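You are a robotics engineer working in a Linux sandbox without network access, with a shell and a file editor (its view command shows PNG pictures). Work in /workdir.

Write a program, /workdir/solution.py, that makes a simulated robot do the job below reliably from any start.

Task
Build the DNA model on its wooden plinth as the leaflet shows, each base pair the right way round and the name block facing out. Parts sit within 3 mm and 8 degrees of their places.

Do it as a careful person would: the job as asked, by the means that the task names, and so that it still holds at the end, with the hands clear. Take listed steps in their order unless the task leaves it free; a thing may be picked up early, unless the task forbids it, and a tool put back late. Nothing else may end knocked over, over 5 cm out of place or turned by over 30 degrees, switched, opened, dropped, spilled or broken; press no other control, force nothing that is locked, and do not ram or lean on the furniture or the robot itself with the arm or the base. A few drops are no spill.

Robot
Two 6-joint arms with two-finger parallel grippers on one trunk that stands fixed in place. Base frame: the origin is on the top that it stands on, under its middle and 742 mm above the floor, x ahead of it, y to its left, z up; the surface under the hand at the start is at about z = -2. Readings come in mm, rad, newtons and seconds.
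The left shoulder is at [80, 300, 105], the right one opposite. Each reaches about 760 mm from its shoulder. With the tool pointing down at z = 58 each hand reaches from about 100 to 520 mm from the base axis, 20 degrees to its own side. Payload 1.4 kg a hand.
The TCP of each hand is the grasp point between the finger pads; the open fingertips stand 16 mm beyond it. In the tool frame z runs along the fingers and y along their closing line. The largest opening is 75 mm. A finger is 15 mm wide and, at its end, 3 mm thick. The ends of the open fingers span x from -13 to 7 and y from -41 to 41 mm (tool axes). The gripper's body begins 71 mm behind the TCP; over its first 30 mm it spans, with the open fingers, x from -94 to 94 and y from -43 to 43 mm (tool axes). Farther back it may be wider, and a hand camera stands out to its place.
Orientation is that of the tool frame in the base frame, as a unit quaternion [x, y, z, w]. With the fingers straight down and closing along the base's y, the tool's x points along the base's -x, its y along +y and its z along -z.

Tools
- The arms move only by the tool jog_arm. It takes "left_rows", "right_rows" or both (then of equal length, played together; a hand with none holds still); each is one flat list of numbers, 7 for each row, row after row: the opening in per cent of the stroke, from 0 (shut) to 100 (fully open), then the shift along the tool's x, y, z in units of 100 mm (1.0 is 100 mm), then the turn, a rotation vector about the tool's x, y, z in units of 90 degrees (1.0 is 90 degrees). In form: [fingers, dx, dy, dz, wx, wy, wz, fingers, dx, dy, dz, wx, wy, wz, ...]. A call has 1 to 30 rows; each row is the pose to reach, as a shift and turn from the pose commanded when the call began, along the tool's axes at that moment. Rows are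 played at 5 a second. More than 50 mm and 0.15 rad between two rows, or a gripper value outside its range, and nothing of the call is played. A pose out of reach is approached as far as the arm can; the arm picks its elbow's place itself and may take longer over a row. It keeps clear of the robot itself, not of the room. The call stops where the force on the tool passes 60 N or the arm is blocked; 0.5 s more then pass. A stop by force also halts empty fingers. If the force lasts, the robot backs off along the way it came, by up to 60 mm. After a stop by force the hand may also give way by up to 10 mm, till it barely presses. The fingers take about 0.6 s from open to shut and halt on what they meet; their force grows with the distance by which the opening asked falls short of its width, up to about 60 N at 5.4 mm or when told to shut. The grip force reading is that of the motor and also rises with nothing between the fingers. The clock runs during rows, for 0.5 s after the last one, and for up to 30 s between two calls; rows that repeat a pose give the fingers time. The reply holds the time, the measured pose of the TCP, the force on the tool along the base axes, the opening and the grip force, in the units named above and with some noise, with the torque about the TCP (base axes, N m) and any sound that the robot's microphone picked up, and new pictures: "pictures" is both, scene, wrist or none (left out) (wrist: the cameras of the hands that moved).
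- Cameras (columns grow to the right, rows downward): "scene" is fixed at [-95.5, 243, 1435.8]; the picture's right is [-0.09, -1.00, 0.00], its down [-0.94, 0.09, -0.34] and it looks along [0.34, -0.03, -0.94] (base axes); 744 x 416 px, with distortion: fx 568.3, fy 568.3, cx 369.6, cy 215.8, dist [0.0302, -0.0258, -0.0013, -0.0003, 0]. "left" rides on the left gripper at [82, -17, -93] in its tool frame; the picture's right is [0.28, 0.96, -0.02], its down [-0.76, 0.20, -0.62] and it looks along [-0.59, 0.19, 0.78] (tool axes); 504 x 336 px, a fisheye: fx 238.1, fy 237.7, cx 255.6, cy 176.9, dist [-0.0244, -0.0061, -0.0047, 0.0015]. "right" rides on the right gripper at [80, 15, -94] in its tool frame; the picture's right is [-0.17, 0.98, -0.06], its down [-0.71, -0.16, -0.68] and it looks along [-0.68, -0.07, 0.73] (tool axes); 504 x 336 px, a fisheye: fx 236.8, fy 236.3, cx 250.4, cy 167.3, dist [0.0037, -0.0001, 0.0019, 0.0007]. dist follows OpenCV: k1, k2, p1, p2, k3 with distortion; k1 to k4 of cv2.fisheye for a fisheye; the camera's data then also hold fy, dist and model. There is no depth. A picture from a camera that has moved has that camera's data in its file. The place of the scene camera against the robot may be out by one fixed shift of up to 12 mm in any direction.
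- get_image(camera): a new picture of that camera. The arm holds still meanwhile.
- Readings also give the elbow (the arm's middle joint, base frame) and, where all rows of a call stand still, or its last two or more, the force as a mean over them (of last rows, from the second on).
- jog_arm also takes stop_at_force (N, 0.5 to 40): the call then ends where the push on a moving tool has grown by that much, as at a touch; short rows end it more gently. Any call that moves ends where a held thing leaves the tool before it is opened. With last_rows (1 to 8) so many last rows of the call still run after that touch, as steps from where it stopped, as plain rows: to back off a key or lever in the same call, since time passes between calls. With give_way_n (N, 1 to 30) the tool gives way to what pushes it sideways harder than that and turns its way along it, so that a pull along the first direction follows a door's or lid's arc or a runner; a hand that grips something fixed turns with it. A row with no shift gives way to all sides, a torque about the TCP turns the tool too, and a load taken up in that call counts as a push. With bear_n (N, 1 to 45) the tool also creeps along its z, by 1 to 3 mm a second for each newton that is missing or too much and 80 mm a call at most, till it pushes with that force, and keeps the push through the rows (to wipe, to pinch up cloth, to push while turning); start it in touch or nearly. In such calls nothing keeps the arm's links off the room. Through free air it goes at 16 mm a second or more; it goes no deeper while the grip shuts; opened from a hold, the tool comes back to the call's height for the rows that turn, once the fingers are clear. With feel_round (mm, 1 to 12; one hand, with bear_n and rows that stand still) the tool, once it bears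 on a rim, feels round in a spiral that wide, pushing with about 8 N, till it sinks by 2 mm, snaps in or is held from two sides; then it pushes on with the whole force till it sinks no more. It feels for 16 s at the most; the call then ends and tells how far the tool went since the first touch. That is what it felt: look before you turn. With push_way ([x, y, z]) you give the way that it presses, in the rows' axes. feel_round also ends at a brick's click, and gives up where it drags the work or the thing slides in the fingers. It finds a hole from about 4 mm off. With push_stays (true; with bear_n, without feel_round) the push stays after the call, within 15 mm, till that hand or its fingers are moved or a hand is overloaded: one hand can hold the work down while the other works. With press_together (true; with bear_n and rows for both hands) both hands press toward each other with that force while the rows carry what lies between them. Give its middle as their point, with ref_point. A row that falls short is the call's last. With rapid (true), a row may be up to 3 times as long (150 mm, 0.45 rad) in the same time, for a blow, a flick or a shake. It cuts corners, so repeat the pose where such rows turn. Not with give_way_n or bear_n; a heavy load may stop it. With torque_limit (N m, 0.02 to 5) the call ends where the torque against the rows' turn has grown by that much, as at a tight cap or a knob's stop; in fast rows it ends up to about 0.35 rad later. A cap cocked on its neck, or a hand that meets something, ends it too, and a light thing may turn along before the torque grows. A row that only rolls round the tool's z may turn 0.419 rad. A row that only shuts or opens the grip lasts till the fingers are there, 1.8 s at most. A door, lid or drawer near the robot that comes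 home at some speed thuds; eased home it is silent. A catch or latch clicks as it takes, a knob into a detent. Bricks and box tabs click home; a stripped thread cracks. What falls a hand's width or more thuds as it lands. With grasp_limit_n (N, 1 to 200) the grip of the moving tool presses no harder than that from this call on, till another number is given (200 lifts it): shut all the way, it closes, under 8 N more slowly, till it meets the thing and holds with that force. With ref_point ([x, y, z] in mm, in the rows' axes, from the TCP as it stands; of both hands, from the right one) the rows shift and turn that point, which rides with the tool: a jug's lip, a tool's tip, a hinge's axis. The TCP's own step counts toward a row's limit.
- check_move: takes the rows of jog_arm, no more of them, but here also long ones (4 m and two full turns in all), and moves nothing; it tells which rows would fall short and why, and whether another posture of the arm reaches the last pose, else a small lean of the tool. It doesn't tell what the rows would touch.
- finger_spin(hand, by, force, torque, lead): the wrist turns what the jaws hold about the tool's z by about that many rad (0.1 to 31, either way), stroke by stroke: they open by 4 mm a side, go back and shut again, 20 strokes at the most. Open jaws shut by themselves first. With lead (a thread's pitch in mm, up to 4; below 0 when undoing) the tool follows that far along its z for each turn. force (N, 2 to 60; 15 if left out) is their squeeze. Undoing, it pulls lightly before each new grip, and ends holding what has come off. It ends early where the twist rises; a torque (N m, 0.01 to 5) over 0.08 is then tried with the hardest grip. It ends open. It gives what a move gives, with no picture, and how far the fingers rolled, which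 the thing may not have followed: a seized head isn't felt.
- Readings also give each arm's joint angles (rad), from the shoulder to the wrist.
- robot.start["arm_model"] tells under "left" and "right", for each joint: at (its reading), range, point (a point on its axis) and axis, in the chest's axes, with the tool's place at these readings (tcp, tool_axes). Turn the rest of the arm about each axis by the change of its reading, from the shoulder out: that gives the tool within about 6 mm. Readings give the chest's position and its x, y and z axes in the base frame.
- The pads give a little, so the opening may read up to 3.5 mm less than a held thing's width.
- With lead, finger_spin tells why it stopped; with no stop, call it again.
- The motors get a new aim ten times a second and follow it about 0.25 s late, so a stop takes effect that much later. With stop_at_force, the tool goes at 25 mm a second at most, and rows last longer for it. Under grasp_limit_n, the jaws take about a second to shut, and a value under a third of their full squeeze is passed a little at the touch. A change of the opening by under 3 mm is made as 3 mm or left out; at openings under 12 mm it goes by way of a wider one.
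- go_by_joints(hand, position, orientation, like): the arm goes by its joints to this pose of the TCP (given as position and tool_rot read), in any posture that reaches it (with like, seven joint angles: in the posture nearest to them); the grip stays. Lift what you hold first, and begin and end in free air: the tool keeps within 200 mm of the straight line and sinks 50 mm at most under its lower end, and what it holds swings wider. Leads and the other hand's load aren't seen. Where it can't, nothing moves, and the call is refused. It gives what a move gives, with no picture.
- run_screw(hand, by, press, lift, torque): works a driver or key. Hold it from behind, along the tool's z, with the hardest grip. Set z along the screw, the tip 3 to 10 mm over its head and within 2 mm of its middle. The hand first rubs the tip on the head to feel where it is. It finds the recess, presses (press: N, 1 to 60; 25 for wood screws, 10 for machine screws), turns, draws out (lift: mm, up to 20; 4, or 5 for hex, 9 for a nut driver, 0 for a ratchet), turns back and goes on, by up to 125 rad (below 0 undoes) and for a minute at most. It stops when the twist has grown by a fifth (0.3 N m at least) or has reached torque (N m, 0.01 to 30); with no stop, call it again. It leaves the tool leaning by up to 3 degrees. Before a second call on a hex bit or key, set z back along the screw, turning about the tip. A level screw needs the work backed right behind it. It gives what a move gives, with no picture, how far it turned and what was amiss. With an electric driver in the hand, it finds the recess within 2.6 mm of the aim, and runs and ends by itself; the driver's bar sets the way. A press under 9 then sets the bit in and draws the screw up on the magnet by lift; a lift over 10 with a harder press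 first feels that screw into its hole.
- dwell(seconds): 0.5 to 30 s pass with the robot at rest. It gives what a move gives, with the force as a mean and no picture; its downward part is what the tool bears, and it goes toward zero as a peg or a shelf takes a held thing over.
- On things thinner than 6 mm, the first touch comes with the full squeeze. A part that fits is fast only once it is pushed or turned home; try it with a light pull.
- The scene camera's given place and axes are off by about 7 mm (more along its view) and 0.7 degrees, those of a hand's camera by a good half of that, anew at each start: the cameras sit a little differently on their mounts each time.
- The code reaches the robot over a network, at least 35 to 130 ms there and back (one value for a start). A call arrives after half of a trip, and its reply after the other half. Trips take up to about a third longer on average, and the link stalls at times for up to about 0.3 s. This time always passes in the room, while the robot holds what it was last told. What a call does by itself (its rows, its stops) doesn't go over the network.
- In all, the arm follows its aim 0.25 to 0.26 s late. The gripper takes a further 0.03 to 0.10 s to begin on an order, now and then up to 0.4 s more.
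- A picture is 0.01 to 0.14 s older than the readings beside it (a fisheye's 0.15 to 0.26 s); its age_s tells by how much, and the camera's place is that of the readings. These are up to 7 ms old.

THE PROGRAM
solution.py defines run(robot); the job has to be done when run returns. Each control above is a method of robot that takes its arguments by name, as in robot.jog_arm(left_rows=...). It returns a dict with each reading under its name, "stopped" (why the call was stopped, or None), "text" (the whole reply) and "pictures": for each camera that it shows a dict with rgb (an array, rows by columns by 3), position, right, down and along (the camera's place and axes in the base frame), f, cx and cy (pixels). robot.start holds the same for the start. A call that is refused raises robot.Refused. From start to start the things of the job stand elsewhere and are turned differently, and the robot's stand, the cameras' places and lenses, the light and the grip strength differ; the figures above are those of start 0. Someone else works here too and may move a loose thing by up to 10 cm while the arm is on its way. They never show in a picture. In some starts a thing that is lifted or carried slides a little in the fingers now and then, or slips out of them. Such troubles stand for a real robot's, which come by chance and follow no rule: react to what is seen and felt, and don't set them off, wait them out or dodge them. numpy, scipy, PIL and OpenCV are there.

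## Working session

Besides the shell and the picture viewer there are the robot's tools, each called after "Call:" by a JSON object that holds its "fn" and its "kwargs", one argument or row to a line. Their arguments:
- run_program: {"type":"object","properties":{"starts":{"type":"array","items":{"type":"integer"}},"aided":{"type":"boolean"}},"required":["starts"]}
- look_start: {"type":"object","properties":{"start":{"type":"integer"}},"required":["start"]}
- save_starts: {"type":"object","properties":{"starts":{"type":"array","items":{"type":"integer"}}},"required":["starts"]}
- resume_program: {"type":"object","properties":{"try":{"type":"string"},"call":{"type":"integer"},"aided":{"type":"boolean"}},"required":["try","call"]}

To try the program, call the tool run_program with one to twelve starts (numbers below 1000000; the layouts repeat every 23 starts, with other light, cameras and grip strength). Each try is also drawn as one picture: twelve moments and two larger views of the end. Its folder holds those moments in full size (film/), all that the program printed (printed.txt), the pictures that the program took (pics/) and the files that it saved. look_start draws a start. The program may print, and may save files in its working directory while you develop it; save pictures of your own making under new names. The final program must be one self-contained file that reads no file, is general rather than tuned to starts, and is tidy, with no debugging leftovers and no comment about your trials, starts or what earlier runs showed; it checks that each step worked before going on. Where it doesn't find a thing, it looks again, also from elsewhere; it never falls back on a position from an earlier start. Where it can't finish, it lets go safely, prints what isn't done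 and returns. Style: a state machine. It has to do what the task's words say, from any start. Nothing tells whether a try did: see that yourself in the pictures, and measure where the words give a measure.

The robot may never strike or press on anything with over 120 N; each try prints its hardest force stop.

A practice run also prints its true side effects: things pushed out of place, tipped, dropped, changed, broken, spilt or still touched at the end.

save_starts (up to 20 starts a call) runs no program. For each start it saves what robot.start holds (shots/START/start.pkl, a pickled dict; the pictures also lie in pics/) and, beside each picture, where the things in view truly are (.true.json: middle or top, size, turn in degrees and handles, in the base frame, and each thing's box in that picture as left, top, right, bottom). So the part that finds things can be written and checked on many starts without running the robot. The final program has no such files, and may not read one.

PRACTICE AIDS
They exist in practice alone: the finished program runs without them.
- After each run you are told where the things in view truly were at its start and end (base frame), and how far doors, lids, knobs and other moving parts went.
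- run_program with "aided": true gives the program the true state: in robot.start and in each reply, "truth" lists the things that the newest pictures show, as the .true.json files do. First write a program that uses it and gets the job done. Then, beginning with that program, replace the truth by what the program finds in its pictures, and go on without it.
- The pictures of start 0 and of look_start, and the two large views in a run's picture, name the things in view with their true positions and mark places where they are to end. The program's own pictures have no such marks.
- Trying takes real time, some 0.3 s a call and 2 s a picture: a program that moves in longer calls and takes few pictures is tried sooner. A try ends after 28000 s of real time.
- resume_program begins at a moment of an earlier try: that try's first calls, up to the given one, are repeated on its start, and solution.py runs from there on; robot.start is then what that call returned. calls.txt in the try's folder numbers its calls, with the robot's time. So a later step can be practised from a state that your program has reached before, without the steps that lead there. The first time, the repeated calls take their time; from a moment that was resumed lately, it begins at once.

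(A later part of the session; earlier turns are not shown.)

```bash
cd /workdir && cat src/a_geometry.py src/b_solids.py src/c_kit.py
```

```text
import copy
import functools
import itertools

import cv2
import numpy as np
from scipy.ndimage import map_coordinates, white_tophat
from scipy.spatial import ConvexHull
from scipy.spatial.distance import cdist
from scipy.spatial.transform import Rotation

# ---------------------------------------------------------------------------
# Geometry (mm and rad; a pose is a 4 x 4 matrix)
# ---------------------------------------------------------------------------

DEG = np.pi / 180
UP = np.array([0.0, 0.0, 1.0])


def unit(v):
    return v / np.maximum(np.linalg.norm(v, axis=-1, keepdims=True), 1e-12)


def wrap(angle, period=2 * np.pi):
    return (angle + period / 2) % period - period / 2


def rotation(vector):
    return cv2.Rodrigues(np.asarray(vector, float))[0]


def rotation_vector(R):
    sine = 0.5 * np.array([R[2, 1] - R[1, 2], R[0, 2] - R[2, 0], R[1, 0] - R[0, 1]])
    size, cosine = np.sqrt(sine @ sine), (R[0, 0] + R[1, 1] + R[2, 2] - 1) / 2
    if cosine < -0.99:
        return cv2.Rodrigues(np.ascontiguousarray(R[:3, :3]))[0].ravel()
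    return sine * (np.arctan2(size, cosine) / size if size > 1e-12 else 1.0)


def pose(R=None, p=(0.0, 0.0, 0.0)):
    T = np.eye(4)
    if R is not None:
        T[:3, :3] = R[:3, :3]
    T[:3, 3] = p
    return T


def shift(x=0.0, y=0.0, z=0.0):
    return pose(p=(x, y, z))


def turn(x=0.0, y=0.0, z=0.0):
    return pose(rotation((x, y, z)))


def inverse(T):
    return pose(T[:3, :3].T, -T[:3, :3].T @ T[:3, 3])


def apply(T, points):
    """Points moved by a pose; with an array of poses, all points by each of them."""
    return (np.asarray(points) @ T[..., :3, :3].swapaxes(-1, -2)
            + (T[:3, 3] if T.ndim == 2 else T[..., None, :3, 3]))


def from_twist(twist):
    return pose(rotation(twist[3:6]), twist[:3])


def to_twist(T):
    return np.concatenate([T[:3, 3], rotation_vector(T)])


def adjoint(T):
    """Carries a twist from a frame into the frame in which that one has the pose T."""
    A = np.zeros((6, 6))
    A[:3, :3] = A[3:, 3:] = T[:3, :3]
    x, y, z = T[:3, 3]
    A[:3, 3:] = np.array([(0, -z, y), (z, 0, -x), (-y, x, 0)]) @ T[:3, :3]
    return A


def yaw_of(T):
    return np.arctan2(T[1, 0], T[0, 0])


def tilt_of(T):
    return np.arccos(np.clip(T[2, 2], -1.0, 1.0))


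# ---------------------------------------------------------------------------
# Solid models
# ---------------------------------------------------------------------------

(UNKNOWN, TABLE, FINGER, GREY, PURPLE, ORANGE, GREEN, RED, YELLOW, BLUE, WOOD, STEEL, WHITE,
 BLACK) = range(14)

# How each material looks from above, as a share of the table's white.
PAINT = np.array([
    (0.5, 0.5, 0.5), (0.92, 0.92, 0.92), (0.22, 0.23, 0.22), (0.48, 0.52, 0.57),
    (0.42, 0.27, 0.72), (0.95, 0.42, 0.22), (0.25, 0.60, 0.27), (0.88, 0.25, 0.27),
    (1.12, 0.92, 0.22), (0.18, 0.36, 0.82), (0.62, 0.45, 0.30), (0.62, 0.65, 0.72),
    (0.85, 0.87, 0.87), (0.18, 0.18, 0.19)])


def rectangle(x0, x1, y0, y1, z):
    return [(x0, y0, z), (x1, y0, z), (x1, y1, z), (x0, y1, z)]


def box(x0, x1, y0, y1, z0, z1):
    return np.array(rectangle(x0, x1, y0, y1, z0) + rectangle(x0, x1, y0, y1, z1), float)


def lathe(*rings, sides=20):
    """The corners of a solid of revolution, given as (radius, height) rings."""
    a = np.arange(sides) * 2 * np.pi / sides
    return np.vstack([np.c_[r * np.cos(a), r * np.sin(a), np.full(sides, z)] for r, z in rings])


def rod(start, end, radius):
    axis = np.subtract(end, start)
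    side = unit(np.cross(axis, UP))
    frame = pose(np.c_[side, np.cross(unit(axis), side), unit(axis)], start)
    return apply(frame, lathe((radius, 0.0), (radius, np.linalg.norm(axis)), sides=10))


def peg(half_x, half_y, z0, z1, chamfer):
    x, y = half_x - chamfer, half_y - chamfer
    return np.vstack([box(-half_x, half_x, -half_y, half_y, z0, z1 - chamfer),
                      rectangle(-x, x, -y, y, z1)])


class Shape:
    """Convex solids (corners, material) and balls (centre, radius, material) in one frame."""

    def __init__(self, solids, balls=(), spacing=1.5):
        self.material = np.array([s[1] for s in solids] + [b[2] for b in balls])
        self.solid_count = len(solids)
        hulls = [ConvexHull(s[0]) for s in solids]
        middles = [(h.min_bound + h.max_bound) / 2 for h in hulls]
        self.centres = np.array(middles + [b[0] for b in balls], float)
        self.radii = np.array([np.linalg.norm(h.points - m, axis=1).max()
                               for h, m in zip(hulls, middles)] + [b[1] for b in balls])
        faces = [np.unique(h.equations.round(6) + 0.0, axis=0) for h in hulls]
        most = max(len(f) for f in faces)
        self.planes = np.array([np.resize(f, (most, 4)) for f in faces])
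        self.corners = np.vstack([h.points for h in hulls])
        self.corner_material = np.repeat(self.material[:len(hulls)], [len(h.points) for h in hulls])
        self.reach = max([np.linalg.norm(self.corners, axis=1).max()]
                         + [np.linalg.norm(b[0]) + b[1] for b in balls])
        self._sample_edges(hulls, spacing)
        self._sample_inside()

    def _sample_inside(self):
        spots = [self.corners] + [self.centres[self.solid_count:] + way * self.radii[self.solid_count:, None]
                                  for way in (-1, 1)]
        self.low, self.high = np.vstack(spots).min(0), np.vstack(spots).max(0)
        spots = np.random.default_rng(0).uniform(self.low, self.high, (600, 3))
        eye = UP * 20 * self.reach
        rays = unit(spots - eye)
        ray, depth, solid, _ = self.cast(eye, rays)
        self.spots = (eye + rays[ray] * (depth[:, None] + 2.0))[:120]
        self.spot_materials = self.material[solid][:120]

    def _sample_edges(self, hulls, spacing):
        rows, first = [], 0
        for number, hull in enumerate(hulls):
            for face, corner in itertools.product(range(len(hull.simplices)), range(3)):
                other = hull.neighbors[face, corner]
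                a, b = hull.equations[face, :3], hull.equations[other, :3]
                if other < face or a @ b > 0.9999:
                    continue
                i, j = np.delete(hull.simplices[face], corner)
                count = max(1, int(np.linalg.norm(hull.points[i] - hull.points[j]) / spacing))
                rows += [(first + i, first + j, number, (k + 0.5) / count, *a, *b)
                         for k in range(count)]
            first += len(hull.points)
        rows = np.array(rows)
        self.edge_ends, self.edge_solid = rows[:, :2].astype(int), rows[:, 2].astype(int)
        self.edge_share, self.face_a, self.face_b = rows[:, 3:4], rows[:, 4:7], rows[:, 7:10]
        start, end = self.corners[self.edge_ends.T]
        self.edge_points = start + (end - start) * self.edge_share
        self.edge_ways = unit(end - start)
        self.edge_sharp = (self.face_a * self.face_b).sum(1) < 0.5

    @functools.cache
    def beads(self, spacing):
        """Balls (x, y, z, radius) along the shape's edges, that stand for it in tests for room."""
        points = np.vstack([self.corners[self.corner_material != UNKNOWN],
                            self.edge_points[self.material[self.edge_solid] != UNKNOWN]])
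        points = points[np.unique(np.floor(points / spacing), axis=0, return_index=True)[1]]
        return np.vstack([np.pad(points, ((0, 0), (0, 1))), np.c_[self.centres, self.radii][self.solid_count:]])

    def contour(self, eye):
        """Points, directions and solids of the edges that may show from the eye."""
        sight = self.edge_points - eye
        a, b = (sight * self.face_a).sum(1) < 0, (sight * self.face_b).sum(1) < 0
        shown = np.flatnonzero((a ^ b) | (a & b & self.edge_sharp))
        points, ways = [self.edge_points[shown]], [self.edge_ways[shown]]
        solids = [self.edge_solid[shown]]
        angles = np.arange(24)[:, None] * np.pi / 12
        for k in range(self.solid_count, len(self.radii)):
            axis, radius = self.centres[k] - eye, self.radii[k]
            ratio = radius / np.linalg.norm(axis)
            u = unit(np.cross(axis, (0.3, 0.5, 0.1)))
            v = np.cross(unit(axis), u)
            ring = np.sqrt(max(1 - ratio ** 2, 0.0)) * (np.cos(angles) * u + np.sin(angles) * v)
            points.append(self.centres[k] + radius * (ring - ratio * unit(axis)))
            ways.append(np.cos(angles) * v - np.sin(angles) * u)
            solids.append(np.full(len(angles), k))
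        return np.vstack(points), np.vstack(ways), np.concatenate(solids)

    def cast(self, eye, rays):
        """For the rays that hit: their numbers, the depth, the solid and its normal there."""
        offset = self.centres - eye
        along = rays @ offset.T
        room = self.radii ** 2 - (offset ** 2).sum(1) + along ** 2
        ray, solid = np.nonzero((room > 0) & (along > -self.radii))
        depth = along[ray, solid] - np.sqrt(room[ray, solid])
        normal = (rays[ray] * depth[:, None] - offset[solid]) / self.radii[solid, None]
        flat = np.flatnonzero(solid < self.solid_count)
        if len(flat):
            faces = self.planes[solid[flat], :, :3]
            slope = np.einsum("mpj,mj->mp", faces, rays[ray[flat]]) + 1e-12
            meet = -(self.planes[..., :3] @ eye + self.planes[..., 3])[solid[flat]] / slope
            entries = np.where(slope < 0, meet, -np.inf)
            face, rows = entries.argmax(1), np.arange(len(flat))
            entry, leave = entries[rows, face], np.where(slope > 0, meet, np.inf).min(1)
            depth[flat] = np.where(entry < leave, entry, -1.0)
            normal[flat] = faces[rows, face]
        order = np.flatnonzero(depth > 0)
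        order = order[np.argsort(depth[order])]
        nearest = order[np.unique(ray[order], return_index=True)[1]]
        return ray[nearest], depth[nearest], solid[nearest], normal[nearest]

    def distance(self, points):
        """How far each point lies outside the shape, at the least."""
        far = np.linalg.norm(points[:, None] - self.centres, axis=2) - self.radii
        planes = (points @ self.planes[..., :3].reshape(-1, 3).T + self.planes[..., 3].ravel())
        planes = planes.reshape(len(points), *self.planes.shape[:2]).max(2)
        far[:, :self.solid_count] = np.maximum(far[:, :self.solid_count], planes)
        return far.min(1)


# ---------------------------------------------------------------------------
# The kit at its nominal size, and the gripper
# ---------------------------------------------------------------------------

# The leaflet's strand from the plinth up, and where its first base points on the plinth.
STRAND = "ATGGCTAAC"
FIRST_TURN, TWIST, RISE = -20 * DEG, 36 * DEG, 18.85
HUB_HEIGHT, PAIR_HEIGHT, PEG_TOP = 9.7, 8.1, 25.8
PLINTH_TOP, PLINTH_HUB, FRAME_Y = 20.8, 46.1, -53.0


def rung_shape():
    solids = [(lathe((15, 0), (15, HUB_HEIGHT)), GREY), (peg(8, 5, HUB_HEIGHT, PEG_TOP, 1.9), GREY)]
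    balls = []
    sugar, phosphate = (55, 0, 9.5), (52.6, 16.05, 18.45)
    backbone = [(54.15, -9.95, 3.9), sugar, phosphate, (50.1, 22.8, 22.2)]
    for T in (turn(), turn(z=np.pi)):
        solids.append((apply(T, box(12, 55, -3.9, 3.9, 2.0, 7.7)), GREY))
        solids += [(apply(T, rod(a, b, 3.5)), PURPLE) for a, b in zip(backbone, backbone[1:])]
        balls += [(apply(T, sugar), 8.1, PURPLE), (apply(T, phosphate), 5.65, ORANGE)]
    return Shape(solids, balls)


def pair_shape(long_colour, short_colour):
    def end(x):
        outline = ((abs(x), 10.8), (37, 10.8), (43.75, 5.8))
        return np.vstack([box(a, a, -b, b, 0, PAIR_HEIGHT) for a, b in outline]) * (np.sign(x), 1, 1)

    walls = ((-8.3, 8.3, 5.4, 10.8), (-8.3, 8.3, -10.8, -5.4), (-12, -8.3, -10.8, 10.8))
    return Shape([(end(8.3), long_colour), (end(-12), short_colour)]
                 + [(box(*wall, 0, PAIR_HEIGHT), long_colour) for wall in walls])


def plinth_shape():
    slab = np.vstack([peg(69.6, 69.6, 4.5, PLINTH_TOP, 1.5), rectangle(-65, 65, -65, 65, 0)])
    disc = lathe((29.8, PLINTH_TOP), (29.8, 23.3), (28.05, 28.9), sides=32)
    frame = ((-39.8, 39.8, 8.55, 12.4), (-39.8, 39.8, -12.4, -8.55), (35.9, 39.8, -8.55, 8.55),
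             (-39.8, -35.9, -8.55, 8.55))
    return Shape([(slab, WOOD), (disc, STEEL), (lathe((15.05, 28.9), (15.05, PLINTH_HUB)), GREY),
                  (apply(turn(z=FIRST_TURN - TWIST), peg(8, 5.1, PLINTH_HUB, 52.7, 1.6)), GREY)]
                 + [(box(*wall, PLINTH_TOP, 26.3) + (0, FRAME_Y, 0), STEEL) for wall in frame])


def finger_shape(side):
    """A finger in the tool's axes with its pad at y = 0, and the gripper's body behind it."""
    sections = [rectangle(-5.4, 6.3, 0, 2.7, 16), rectangle(-28.9, 5.7, 0.8, 7.6, -10.7),
                rectangle(-62.3, 7.1, 3.4, 23, -47.5)]
    solids = [(sections[0] + sections[1], FINGER), (sections[1] + sections[2], FINGER),
              (box(-64, 8, -1, 27, -75, -46), UNKNOWN), (box(-94, 8, -45, 28, -100, -59), UNKNOWN)]
    return Shape([(np.multiply(corners, (1, side, 1)), material) for corners, material in solids])


class Kind:
    """A sort of part.

    symmetry, fit_symmetry: the turn about its z after which it looks, and sits, the same.
    patches: (material, middle, least and most area) of the colour patches that betray it.
    grips: for each turn of the jaws about its z, in degrees, its width between them.
    tip_height: how far the fingertips stay above its foot.
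    """

    def __init__(self, name, shape, symmetries, patches, grips=None, tip_height=0.0):
        self.name, self.shape, self.patches = name, shape, patches
        self.symmetry, self.fit_symmetry = np.multiply(symmetries, DEG)
        self.grips, self.tip_height = grips, tip_height


def pair_kind(name, long_colour, short_colour):
    patches = [(long_colour, (17, 0, 6), 250, 2500), (short_colour, (-27, 0, 6), 150, 1500)]
    return Kind(name, pair_shape(long_colour, short_colour), (360, 360), patches, {0: 21.6, 180: 21.6}, 1.7)


RUNG = Kind("rung", rung_shape(), (180, 180), [(PURPLE, (55, 0, 10), 70, 700)],
            {0: 10, 90: 16, 180: 10, 270: 16}, HUB_HEIGHT + 2.5)
PAIR_AT, PAIR_GC = pair_kind("A-T pair", GREEN, RED), pair_kind("G-C pair", YELLOW, BLUE)
PLINTH = Kind("plinth", plinth_shape(), (360, 360), [(WOOD, (0, 0, 14), 4000, 30000)])
BLOCK = Kind("name block", Shape([(box(-35, 35, -8, 8, 0, 18.9), WHITE)]), (180, 360), [],
             {0: 16, 180: 16}, 9.0)
CAP = Kind("cap", Shape([(lathe((14.6, 0), (14.6, 15.8), (11.9, 20.5), (6, 23.6)), BLACK)]), (0.1, 180),
           [(BLACK, (0, 0, 11), 350, 1300)], dict.fromkeys(range(0, 360, 30), 29.2), 4.0)
KINDS = (PLINTH, RUNG, PAIR_AT, PAIR_GC, CAP, BLOCK)
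FINGERS = {side: finger_shape(side) for side in (1, -1)}


class Step:
    """One part to add: its place on the plinth, and from what height above that it is guided."""

    def __init__(self, name, kind, place, entry, under=None):
        self.name, self.kind, self.place, self.entry, self.under = name, kind, place, entry, under
        self.part = None


def leaflet_steps(strand):
    steps, rung = [Step("name block", BLOCK, shift(0, FRAME_Y, PLINTH_TOP), 5.5)], None
    place = shift(z=PLINTH_HUB) @ turn(z=FIRST_TURN)
    for layer, base in enumerate(strand, 1):
        rung = Step("rung %d" % layer, RUNG, place, PEG_TOP - RISE, rung)
        way_round = turn(z=0 if base in "AG" else np.pi)
        steps += [rung, Step("base pair %d" % layer, PAIR_AT if base in "AT" else PAIR_GC,
                             place @ shift(z=HUB_HEIGHT) @ way_round, PEG_TOP - HUB_HEIGHT, rung)]
        place = place @ shift(z=RISE) @ turn(z=TWIST)
    return steps + [Step("cap", CAP, place, PEG_TOP - RISE, rung)]
```

```bash
cd /workdir && cat src/h_world.py src/i_look.py
```

```text
# ---------------------------------------------------------------------------
# What is believed about the parts and about the arms' errors
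# ---------------------------------------------------------------------------


def spread(mm, degrees):
    """Standard deviations of a twist."""
    return np.r_[np.broadcast_to(mm, 3), np.broadcast_to(degrees, 3) * DEG]


LYING_ANYWHERE = spread((30, 30, 0.1), (0.1, 0.1, 20))


class Belief:
    """One Kalman filter over all that is estimated; each member owns a slice of its state."""

    def __init__(self):
        self.covariance, self.members = np.zeros((0, 0)), []

    def add(self, member, deviations):
        count = len(self.covariance)
        member.slot = np.arange(count, count + len(deviations))
        self.covariance = np.pad(self.covariance, (0, len(deviations)))
        self.members.append(member)
        self.loosen(member, deviations)

    def remove(self, member):
        self.members.remove(member)
        self.covariance = np.delete(np.delete(self.covariance, member.slot, 0), member.slot, 1)
        for other in self.members:
            other.slot = other.slot - len(member.slot) * (other.slot > member.slot[0])

    def loosen(self, member, deviations):
        self.covariance[member.slot, member.slot] += np.square(deviations)

    def widen(self, member, covariance):
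        self.covariance[np.ix_(member.slot, member.slot)] += covariance

    def forget(self, member, deviations):
        self.covariance[member.slot] = self.covariance[:, member.slot] = 0.0
        self.loosen(member, deviations)

    def absorb(self, predict, measured, information, pull=0.0):
        """Takes in a measured pose; predict gives the expected one and its Jacobian."""
        done = np.zeros(len(self.covariance))
        for _ in range(3):
            expected, jacobian = predict()
            cross = self.covariance @ jacobian.T
            gain = cross @ np.linalg.inv(np.eye(6) + information @ jacobian @ cross)
            surprise = to_twist(inverse(expected) @ measured) + jacobian @ done
            step = gain @ (pull + information @ surprise) - done
            for member in self.members:
                member.correct(step[member.slot])
            done += step
        self.covariance -= gain @ information @ cross.T
        self.covariance = (self.covariance + self.covariance.T) / 2


class Numbers:
    """Plain estimated numbers."""

    def __init__(self, belief, values, deviations):
        self.values = np.array(values, float)
        belief.add(self, deviations)

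    def correct(self, step):
        self.values += step


class Frame:
    """An estimated pose relative to a parent frame."""

    def __init__(self, belief, parent, local, deviations):
        self.belief, self.parent, self.local = belief, parent, local
        self.slide = np.eye(4)
        belief.add(self, deviations)

    def correct(self, step):
        self.local = self.local @ from_twist(step)

    def pose(self):
        return (self.parent.pose() if self.parent else np.eye(4)) @ self.slide @ self.local

    def jacobian(self):
        """How the frame's twist, about the base's origin and axes, depends on the state."""
        jacobian = self.parent.jacobian() if self.parent else np.zeros((6, len(self.belief.covariance)))
        jacobian[:, self.slot] = adjoint(self.pose())
        return jacobian

    def located(self):
        """The pose, and how a twist about the frame's own axes depends on the state."""
        return self.pose(), adjoint(inverse(self.pose())) @ self.jacobian()

    def put(self, parent, local, deviations):
        self.parent, self.local = parent, local
        self.belief.forget(self, deviations)


class Linkage(Numbers):
    """An arm's true end: its joints read with offsets, have backlash and sag under load."""

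    def __init__(self, belief, kin):
        self.kin = kin
        self.foot = Frame(belief, None, shift(*kin.base), spread((12, 6, 5), (0.4, 1, 0.4)))
        offsets, sag = (0.4, 0.6, 0.6, 3, 2, 2), (0, 0.4, 0.3, 0.6, 0, 0)
        backlash = (0.15, 0.05, 0.05, 0.05, 0.05, 0.05)
        super().__init__(belief, np.zeros(18), np.array(offsets + backlash + sag) * DEG)
        self.read, self.heading = np.zeros(6), np.zeros(6)

    def _levers(self, read):
        points = self.kin.chain(read)[1][..., :2]
        reach = np.linalg.norm(points[..., 4:5, :] - points, axis=-1)
        return reach * (0, 1 / 400, 1 / 250, 1 / 74, 0, 0)

    def errors(self, read, heading=0.0):
        """What has to be added to the joints' readings."""
        offsets, backlash, sag = self.values.reshape(3, 6)
        return offsets + backlash * heading + sag * self._levers(read)

    def mounting(self):
        return self.foot.pose() @ shift(*-self.kin.base)

    def pose(self):
        return self.mounting() @ self.kin.tool(self.read + self.errors(self.read, self.heading))

    def jacobian(self):
        by_joint = self.kin.jacobian(self.read + self.errors(self.read, self.heading), np.zeros(3))
        jacobian = self.foot.jacobian()
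        by_joint = adjoint(self.mounting()) @ by_joint
        jacobian[:, self.slot] = np.hstack([by_joint, by_joint * self.heading,
                                            by_joint * self._levers(self.read)])
        return jacobian


class Hand:
    """Where an arm's jaws, fingers and camera truly are."""

    WOBBLE = spread(0.45, 0.13)

    def __init__(self, belief, arm, start_picture):
        self.belief, self.arm = belief, arm
        self.linkage = Linkage(belief, arm.kin)
        self.flange = Frame(belief, self.linkage, np.eye(4), spread(1.5, 0.7))
        self.jaws = Frame(belief, self.flange, np.eye(4), self.WOBBLE)
        mount = inverse(arm.tool) @ start_picture.read_pose
        self.camera = Frame(belief, self.jaws, mount, spread(4, 0.35))
        self.fingers = [Frame(belief, self.jaws, np.eye(4), spread(0.25, 0.25)) for _ in FINGERS]
        for finger, side in zip(self.fingers, FINGERS):
            finger.shape, finger.sightings = FINGERS[side], 0
        # Whatever the joints' errors, the TCP is read to some millimetres in front of the arm.
        ahead = shift(*arm.kin.base) @ shift(340) @ DOWN
        self.linkage.read = arm.kin.solve(ahead)[0]
        belief.absorb(self.flange.located, ahead, np.diag(spread(3, 90) ** -2))
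        self.rest = self.overview(np.sign(arm.kin.base[1]) * 50, 170, 160, 4)
        self.bound_for, self.white = None, np.full(3, 170.0)
        self.follow()

    def overview(self, bearing, radius, height, lean):
        """A posture that holds the hand high over the table; the angles are in degrees."""
        kin = self.arm.kin
        T = shift(*kin.base[:2]) @ turn(z=bearing * DEG) @ shift(radius, 0, height) @ turn(y=-lean * DEG)
        return kin.solve(T @ DOWN)[0].clip(kin.low + 0.04, kin.high - 0.04)

    def follow(self):
        """Takes over the arm's latest readings."""
        self.linkage.read, self.linkage.heading = self.arm.read, self.arm.lag / Arm.STICKING
        self.jaws.put(self.flange, np.eye(4), self.WOBBLE)
        for finger, side in zip(self.fingers, FINGERS):
            finger.slide = shift(y=side * self.arm.gap / 2)

    def posture_for(self, T):
        """The readings at which the jaws have these poses, and the slack to the arm's limits."""
        kin = self.arm.kin
        true, short = kin.solve(inverse(self.linkage.mounting()) @ T @ inverse(self.flange.local))
        read = true - self.linkage.errors(true - self.linkage.errors(true))
        return read, np.minimum(kin.slack(read), read[..., 2] - 0.15 - short / 100)

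    def reach(self, places, grips):
        """Postures for gripping things at these places, and how far they must lean to be in reach."""
        places, grips = (T[..., None, :, :] for T in np.broadcast_arrays(places, grips))
        leans = np.r_[-10:-4:2, -4:6:0.5, 6:26:2] * DEG
        swing = about(2, self.arm.kin.solve(places @ grips)[0][..., 0])
        R = swing @ about(1, -leans) @ swing.swapaxes(-1, -2) @ places[..., :3, :3]
        postures, slack = self.posture_for(poses(R, places[..., :3, 3]) @ grips)
        best = (np.minimum(slack, 0.04) - 0.2 * np.abs(leans)).argmax(-1)[..., None]
        in_reach = np.take_along_axis(slack, best, -1)[..., 0] >= 0.03
        return (np.take_along_axis(postures, best[..., None], -2)[..., 0, :],
                np.where(in_reach, np.abs(leans[best[..., 0]]), np.inf))

    def chain(self, read):
        """The jaws' poses and the joints' places and axes at these readings."""
        T, points, axes = self.arm.kin.chain(read + self.linkage.errors(read))
        mounting = self.linkage.mounting()
        return mounting @ T @ self.flange.local, apply(mounting, points), axes


class Part(Frame):
    """One piece of the kit."""

    def __init__(self, belief, kind, parent, local):
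        super().__init__(belief, parent, local, LYING_ANYWHERE)
        self.kind, self.shape, self.sightings, self.relays = kind, kind.shape, 0, 0
        self.built_in, self.turn_known = False, kind.symmetry == kind.fit_symmetry


class World:
    """The table, the parts found so far and the hands."""

    def __init__(self, arms, start):
        self.belief = Belief()
        self.scale = Numbers(self.belief, [1.0], [0.05])
        self.table = Frame(self.belief, None, shift(z=-4), spread((0, 0, 5), 0))
        self.hands = [Hand(self.belief, arm, Picture(start["pictures"][arm.side])) for arm in arms]
        self.parts, self.leaflet, self.handled = [], None, None
        self.on_table = [(0.0, 0.0)]
        cells = np.mgrid[30:720:30, -840:841:30].reshape(2, -1).T
        self.cells = cells[self.is_open(cells)]
        self.curiosity = np.ones(len(self.cells))

    @property
    def size(self):
        return self.scale.values[0]

    @property
    def floor(self):
        return self.table.local[2, 3]

    @property
    def plinth(self):
        return next(iter(self.loose(PLINTH)), None)

    def loose(self, kind):
        return [part for part in self.parts if part.kind is kind and not part.built_in]

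    def other(self, hand):
        return self.hands[1 - self.hands.index(hand)]

    def load_of(self, hand):
        return next((part for part in self.parts if part.parent is hand.jaws), None)

    def leeway(self, part, mm, degrees):
        """The covariance of a slide of this size, in the ways that the part is free to go."""
        shifts, turns = np.ones(3), np.ones(3)
        if part.parent is self.table:
            shifts[2] = turns[:2] = 0.02
        elif part.parent is not self.plinth:
            shifts[1] = turns[::2] = 0.2
        axes = adjoint(inverse(pose(part.local)))
        return axes * spread(mm * shifts, degrees * turns) ** 2 @ axes.T

    def is_open(self, places):
        """Whether a part could lie at these places (x, y): near an arm, but not in its foot."""
        reach = cdist(places, [hand.arm.kin.base[:2] for hand in self.hands]).min(1)
        return (reach > 85) & (reach < 720) & (np.linalg.norm(places, axis=1) > 80)

    def is_table(self, places):
        """Whether these places (x, y) lie between things that have been seen on the table."""
        edges = ConvexHull(self.on_table).equations
        return (places @ edges[:, :2].T + edges[:, 2]).max(1) < -10

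    def add(self, kind, T):
        local = shift(*T[:2, 3]) @ turn(z=yaw_of(T))
        self.on_table += list(apply(local, kind.shape.beads(40)[:, :3])[:, :2])
        if kind is PLINTH and self.plinth:
            self.plinth.put(self.table, local, LYING_ANYWHERE)
            return self.plinth
        self.parts.append(Part(self.belief, kind, self.table, local))
        return self.parts[-1]

    def lose(self, part):
        """Forgets a part that is not where it was; it is most likely near there."""
        self.curiosity += 5 * np.exp(-((self.cells - part.pose()[:2, 3]) ** 2).sum(1) / 130 ** 2)
        self.parts.remove(part)
        self.belief.remove(part)
        if part is self.handled:
            self.handled = None


# ---------------------------------------------------------------------------
# Bringing the belief up to date with a picture
# ---------------------------------------------------------------------------


class Look:
    """Fits what is known to one picture, finds what is new in it and drops what has gone."""

    FARTHEST = 520.0

    def __init__(self, world, hand, data):
        self.world, self.hand, self.belief = world, hand, world.belief
        self.picture = Picture(data)
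        hand.white = self.picture.balance(hand.camera.pose(), hand.white)
        self.masks = self.picture.colour_masks()
        self.fits, self.misfits = {}, {}
        for finger in hand.fingers:
            if finger.sightings < 8 and hand.arm.gap > 30:
                self.track(finger)
        self.track_parts(3.0)
        for kind in KINDS:
            for guess in self.guesses(kind):
                self.discover(kind, guess)
        self.track_parts(8.0)
        for part in [part for part in self.misfits if part in world.parts and self.is_gone(part)]:
            world.lose(part)
        self.read, self.seen_scene = hand.arm.read, self.scene()[1]

    def camera(self):
        """Where the picture was taken from, by all that is known now."""
        return self.hand.chain(self.read)[0] @ self.hand.camera.local

    def sample(self, places):
        """How well each of a grid of places is seen past the known bodies, and its colour."""
        grid = np.indices(self.picture.size // 4).T * 4 + 2
        hidden = trace(self.seen_scene, self.picture.rays(grid.reshape(-1, 2)))[1] >= 0
        free = self.picture.inside(grid) & ~hidden.reshape(grid.shape[:2])
        free = cv2.erode(free.astype(np.float32), np.ones((3, 3), np.uint8))
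        seen = apply(inverse(self.camera()), places).astype(np.float32)
        pixels = self.picture.pixels(seen).astype(np.float32)
        weight = cv2.remap(free, pixels / 4 - 0.5, None, cv2.INTER_NEAREST)
        return weight * np.minimum(1.0, 400 / np.linalg.norm(seen, axis=-1)) ** 2, self.picture.sample(pixels)

    def size_of(self, body):
        return 1.0 if body in self.hand.fingers else self.world.size

    def scene(self):
        """The bodies that may show, and their entries for tracing."""
        back = inverse(self.hand.camera.pose())
        bodies = self.hand.fingers + self.world.parts
        return bodies, [(body.shape, back @ body.pose(), self.size_of(body)) for body in bodies]

    def expect(self, body, size, local=np.eye(4)):
        """The pose in the camera at which a model of that size covers the body, and its Jacobian."""
        place = body.pose() @ local
        T = inverse(self.hand.camera.pose()) @ place
        jacobian = adjoint(inverse(place)) @ (body.jacobian() - self.hand.camera.jacobian())
        if body not in self.hand.fingers:
            T[:3, 3] *= size / self.world.size
            jacobian[:3] *= size / self.world.size
            jacobian[:3, self.world.scale.slot[0]] = -T[:3, 3] @ T[:3, :3] / self.world.size
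        return T, jacobian

    def doubt(self, body, local=np.eye(4)):
        T, jacobian = self.expect(body, self.size_of(body), local)
        return T, jacobian @ self.belief.covariance @ jacobian.T

    def blur(self, T, covariance):
        """By how many pixels a body's expected place in the picture may be off."""
        sight = unit(T[:3, 3] @ T[:3, :3])
        across = np.trace(covariance[:3, :3]) - sight @ covariance[:3, :3] @ sight
        mm = np.sqrt(across / 2 + 600 * np.trace(covariance[3:, 3:]))
        return mm * self.picture.focal[0] / np.linalg.norm(T[:3, 3])

    def take(self, body, fit):
        self.belief.absorb(lambda: self.expect(body, fit.size), fit.pose, fit.information, fit.pull)
        self.fits[body] = fit
        body.sightings += 1

    def track(self, body):
        T, covariance = self.doubt(body)
        bodies, scene = self.scene()
        setting = self.picture, scene, bodies.index(body), self.hand.camera.pose()[2, :3]
        fit = Fit(*setting, covariance, hunt=self.blur(T, covariance) > 2.0)
        least = 0.45 if body.shape is BLOCK.shape else 0.58
        if body is self.world.handled:
            leeway = self.world.leeway(body, 3, 5)
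            slid = Fit(*setting, covariance + leeway, hunt=True)
            if slid.quality > max(fit.quality + 0.08, least):
                self.belief.widen(body, leeway)
                fit, covariance = slid, covariance + leeway
        drift = to_twist(inverse(T) @ fit.pose)
        if fit.quality >= least and drift @ np.linalg.solve(covariance, drift) < 40:
            self.take(body, fit)
        else:
            self.misfits[body] = fit

    def track_parts(self, most_blur):
        eye = self.hand.camera.pose()[:3, 3]
        for part in sorted(self.world.parts, key=lambda p: np.linalg.norm(p.pose()[:3, 3] - eye)):
            T, covariance = self.doubt(part)
            if (part not in self.fits and part.parent is not self.world.other(self.hand).jaws
                    and np.linalg.norm(T[:3, 3]) < self.FARTHEST
                    and self.picture.inside(self.picture.pixels(T[:3, 3]), -20)
                    and (part is self.world.handled or self.blur(T, covariance) < most_blur)):
                self.track(part)

    def is_gone(self, part):
        """Whether bare table shows where a loose part should be."""
        if part in self.fits or part.parent is not self.world.table or part.kind is PLINTH:
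            return False
        if part.kind is BLOCK:
            return self.misfits[part].count > 110 and self.misfits[part].quality < 0.3
        bodies, scene = self.scene()
        seen = apply(scene[bodies.index(part)][1], part.shape.spots * self.world.size)
        pixels = self.picture.pixels(seen)
        shown = self.picture.inside(pixels) & (trace(scene, unit(seen))[1] == bodies.index(part))
        column, row = pixels[shown].round().astype(int).T
        return shown.mean() > 0.5 and self.masks[TABLE][row, column].mean() > 0.65

    def agreement(self, shape, poses_in_camera):
        """For each pose, the share of the shape's spots that the picture shows in their colour."""
        seen = shape.spots * self.world.size @ poses_in_camera[:, :3, :3].transpose(0, 2, 1)
        pixels = self.picture.pixels(seen + poses_in_camera[:, None, :3, 3])
        column, row = pixels.round().astype(int).clip(0, self.picture.size - 1).transpose(2, 0, 1)
        shares = [self.masks[material][row, column][:, shape.spot_materials == material].mean(1)
                  for material in np.unique(shape.spot_materials)]
        return np.mean(shares, axis=0)

    def guesses(self, kind):
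        """For each patch of colour that no known body explains, poses of a part that would."""
        for material, anchor, least_area, most_area in kind.patches:
            mask = cv2.morphologyEx(self.masks[material].astype(np.uint8), cv2.MORPH_OPEN,
                                    np.ones((3, 3), np.uint8))
            count, numbers, stats, middles = cv2.connectedComponentsWithStats(mask)
            for number in 1 + np.argsort(-stats[1:, cv2.CC_STAT_AREA]):
                camera, size = self.hand.camera.pose(), self.world.size
                ray = camera[:3, :3] @ self.picture.rays(middles[number])
                far = (self.world.floor + anchor[2] * size - camera[2, 3]) / ray[2]
                area = stats[number, cv2.CC_STAT_AREA] * (far / self.picture.focal[0]) ** 2
                if not (0 < far < self.FARTHEST and ray[2] < -0.3 and least_area < area < most_area
                        and self.world.is_open([(camera[:3, 3] + far * ray)[:2]])[0]):
                    continue
                pixels = np.argwhere(numbers == number)[:, ::-1]
                rays = self.picture.rays(pixels[::1 + len(pixels) // 40])
                bodies, scene = self.scene()
                known = [entry for body, entry in zip(bodies, scene)
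                         if body in self.fits or body.parent is not self.world.table]
                if np.mean(trace(known, rays)[1] >= 0) > 0.4:
                    continue
                turns = about(2, np.arange(0, 360, 4) * DEG)
                options = poses(turns, camera[:3, 3] + far * ray - turns @ anchor * size)
                shares = self.agreement(kind.shape, inverse(camera) @ options)
                if shares.max() > 0.4:
                    best = options[sum(np.roll(shares, k) for k in range(-2, 3)).argmax()]
                    yield [best @ turn(z=k * np.pi / 2) for k in range(4 if kind is PLINTH else 1)]

    def fit_new(self, kind, guess):
        T, covariance = self.doubt(self.world.table, inverse(self.world.table.pose()) @ guess)
        sight = unit(T[:3, 3] @ T[:3, :3])
        mm, degrees = {PLINTH: (10, 8), CAP: (3, 0.1)}.get(kind, (3, 4))
        loose = np.diag(spread((mm, mm, 0.3), (0.2, 0.2, degrees)) ** 2)
        loose[3:5, 3:5] += covariance[3:5, 3:5]
        loose[:3, :3] += np.outer(sight, sight) * covariance[2, 2] / sight[2] ** 2
        scene = [entry for body, entry in zip(*self.scene())
                 if body in self.fits or body.parent is not self.world.table]
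        return Fit(self.picture, scene + [(kind.shape, T, self.world.size)], len(scene),
                   self.hand.camera.pose()[2, :3], loose, hunt=True)

    def discover(self, kind, guesses):
        fit = max((self.fit_new(kind, guess) for guess in guesses), key=lambda f: f.quality)
        if fit.quality < 0.8 or fit.count < 20:
            return
        options = []
        for part in self.world.loose(kind):
            T, jacobian = self.expect(part, fit.size)
            yaw = yaw_of(inverse(T) @ fit.pose)
            turned = fit.turned(wrap(yaw, kind.symmetry) - yaw)
            drift = to_twist(inverse(T) @ turned.pose)
            covariance = jacobian @ self.belief.covariance @ jacobian.T + turned.covariance
            options.append((drift @ np.linalg.solve(covariance, drift), np.linalg.norm(drift[:3]),
                            part, turned))
        if options and min(options, key=lambda o: o[0])[0] < 40:
            _, _, part, turned = min(options, key=lambda o: o[0])
            if part not in self.fits:
                self.take(part, turned)
            return
        for _, distance, part, _ in options:
            if distance < 25:
                if part in self.fits:
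                    return
                if kind is not PLINTH:
                    self.world.lose(part)
        self.take(self.world.add(kind, self.hand.camera.pose() @ fit.pose), fit)
```

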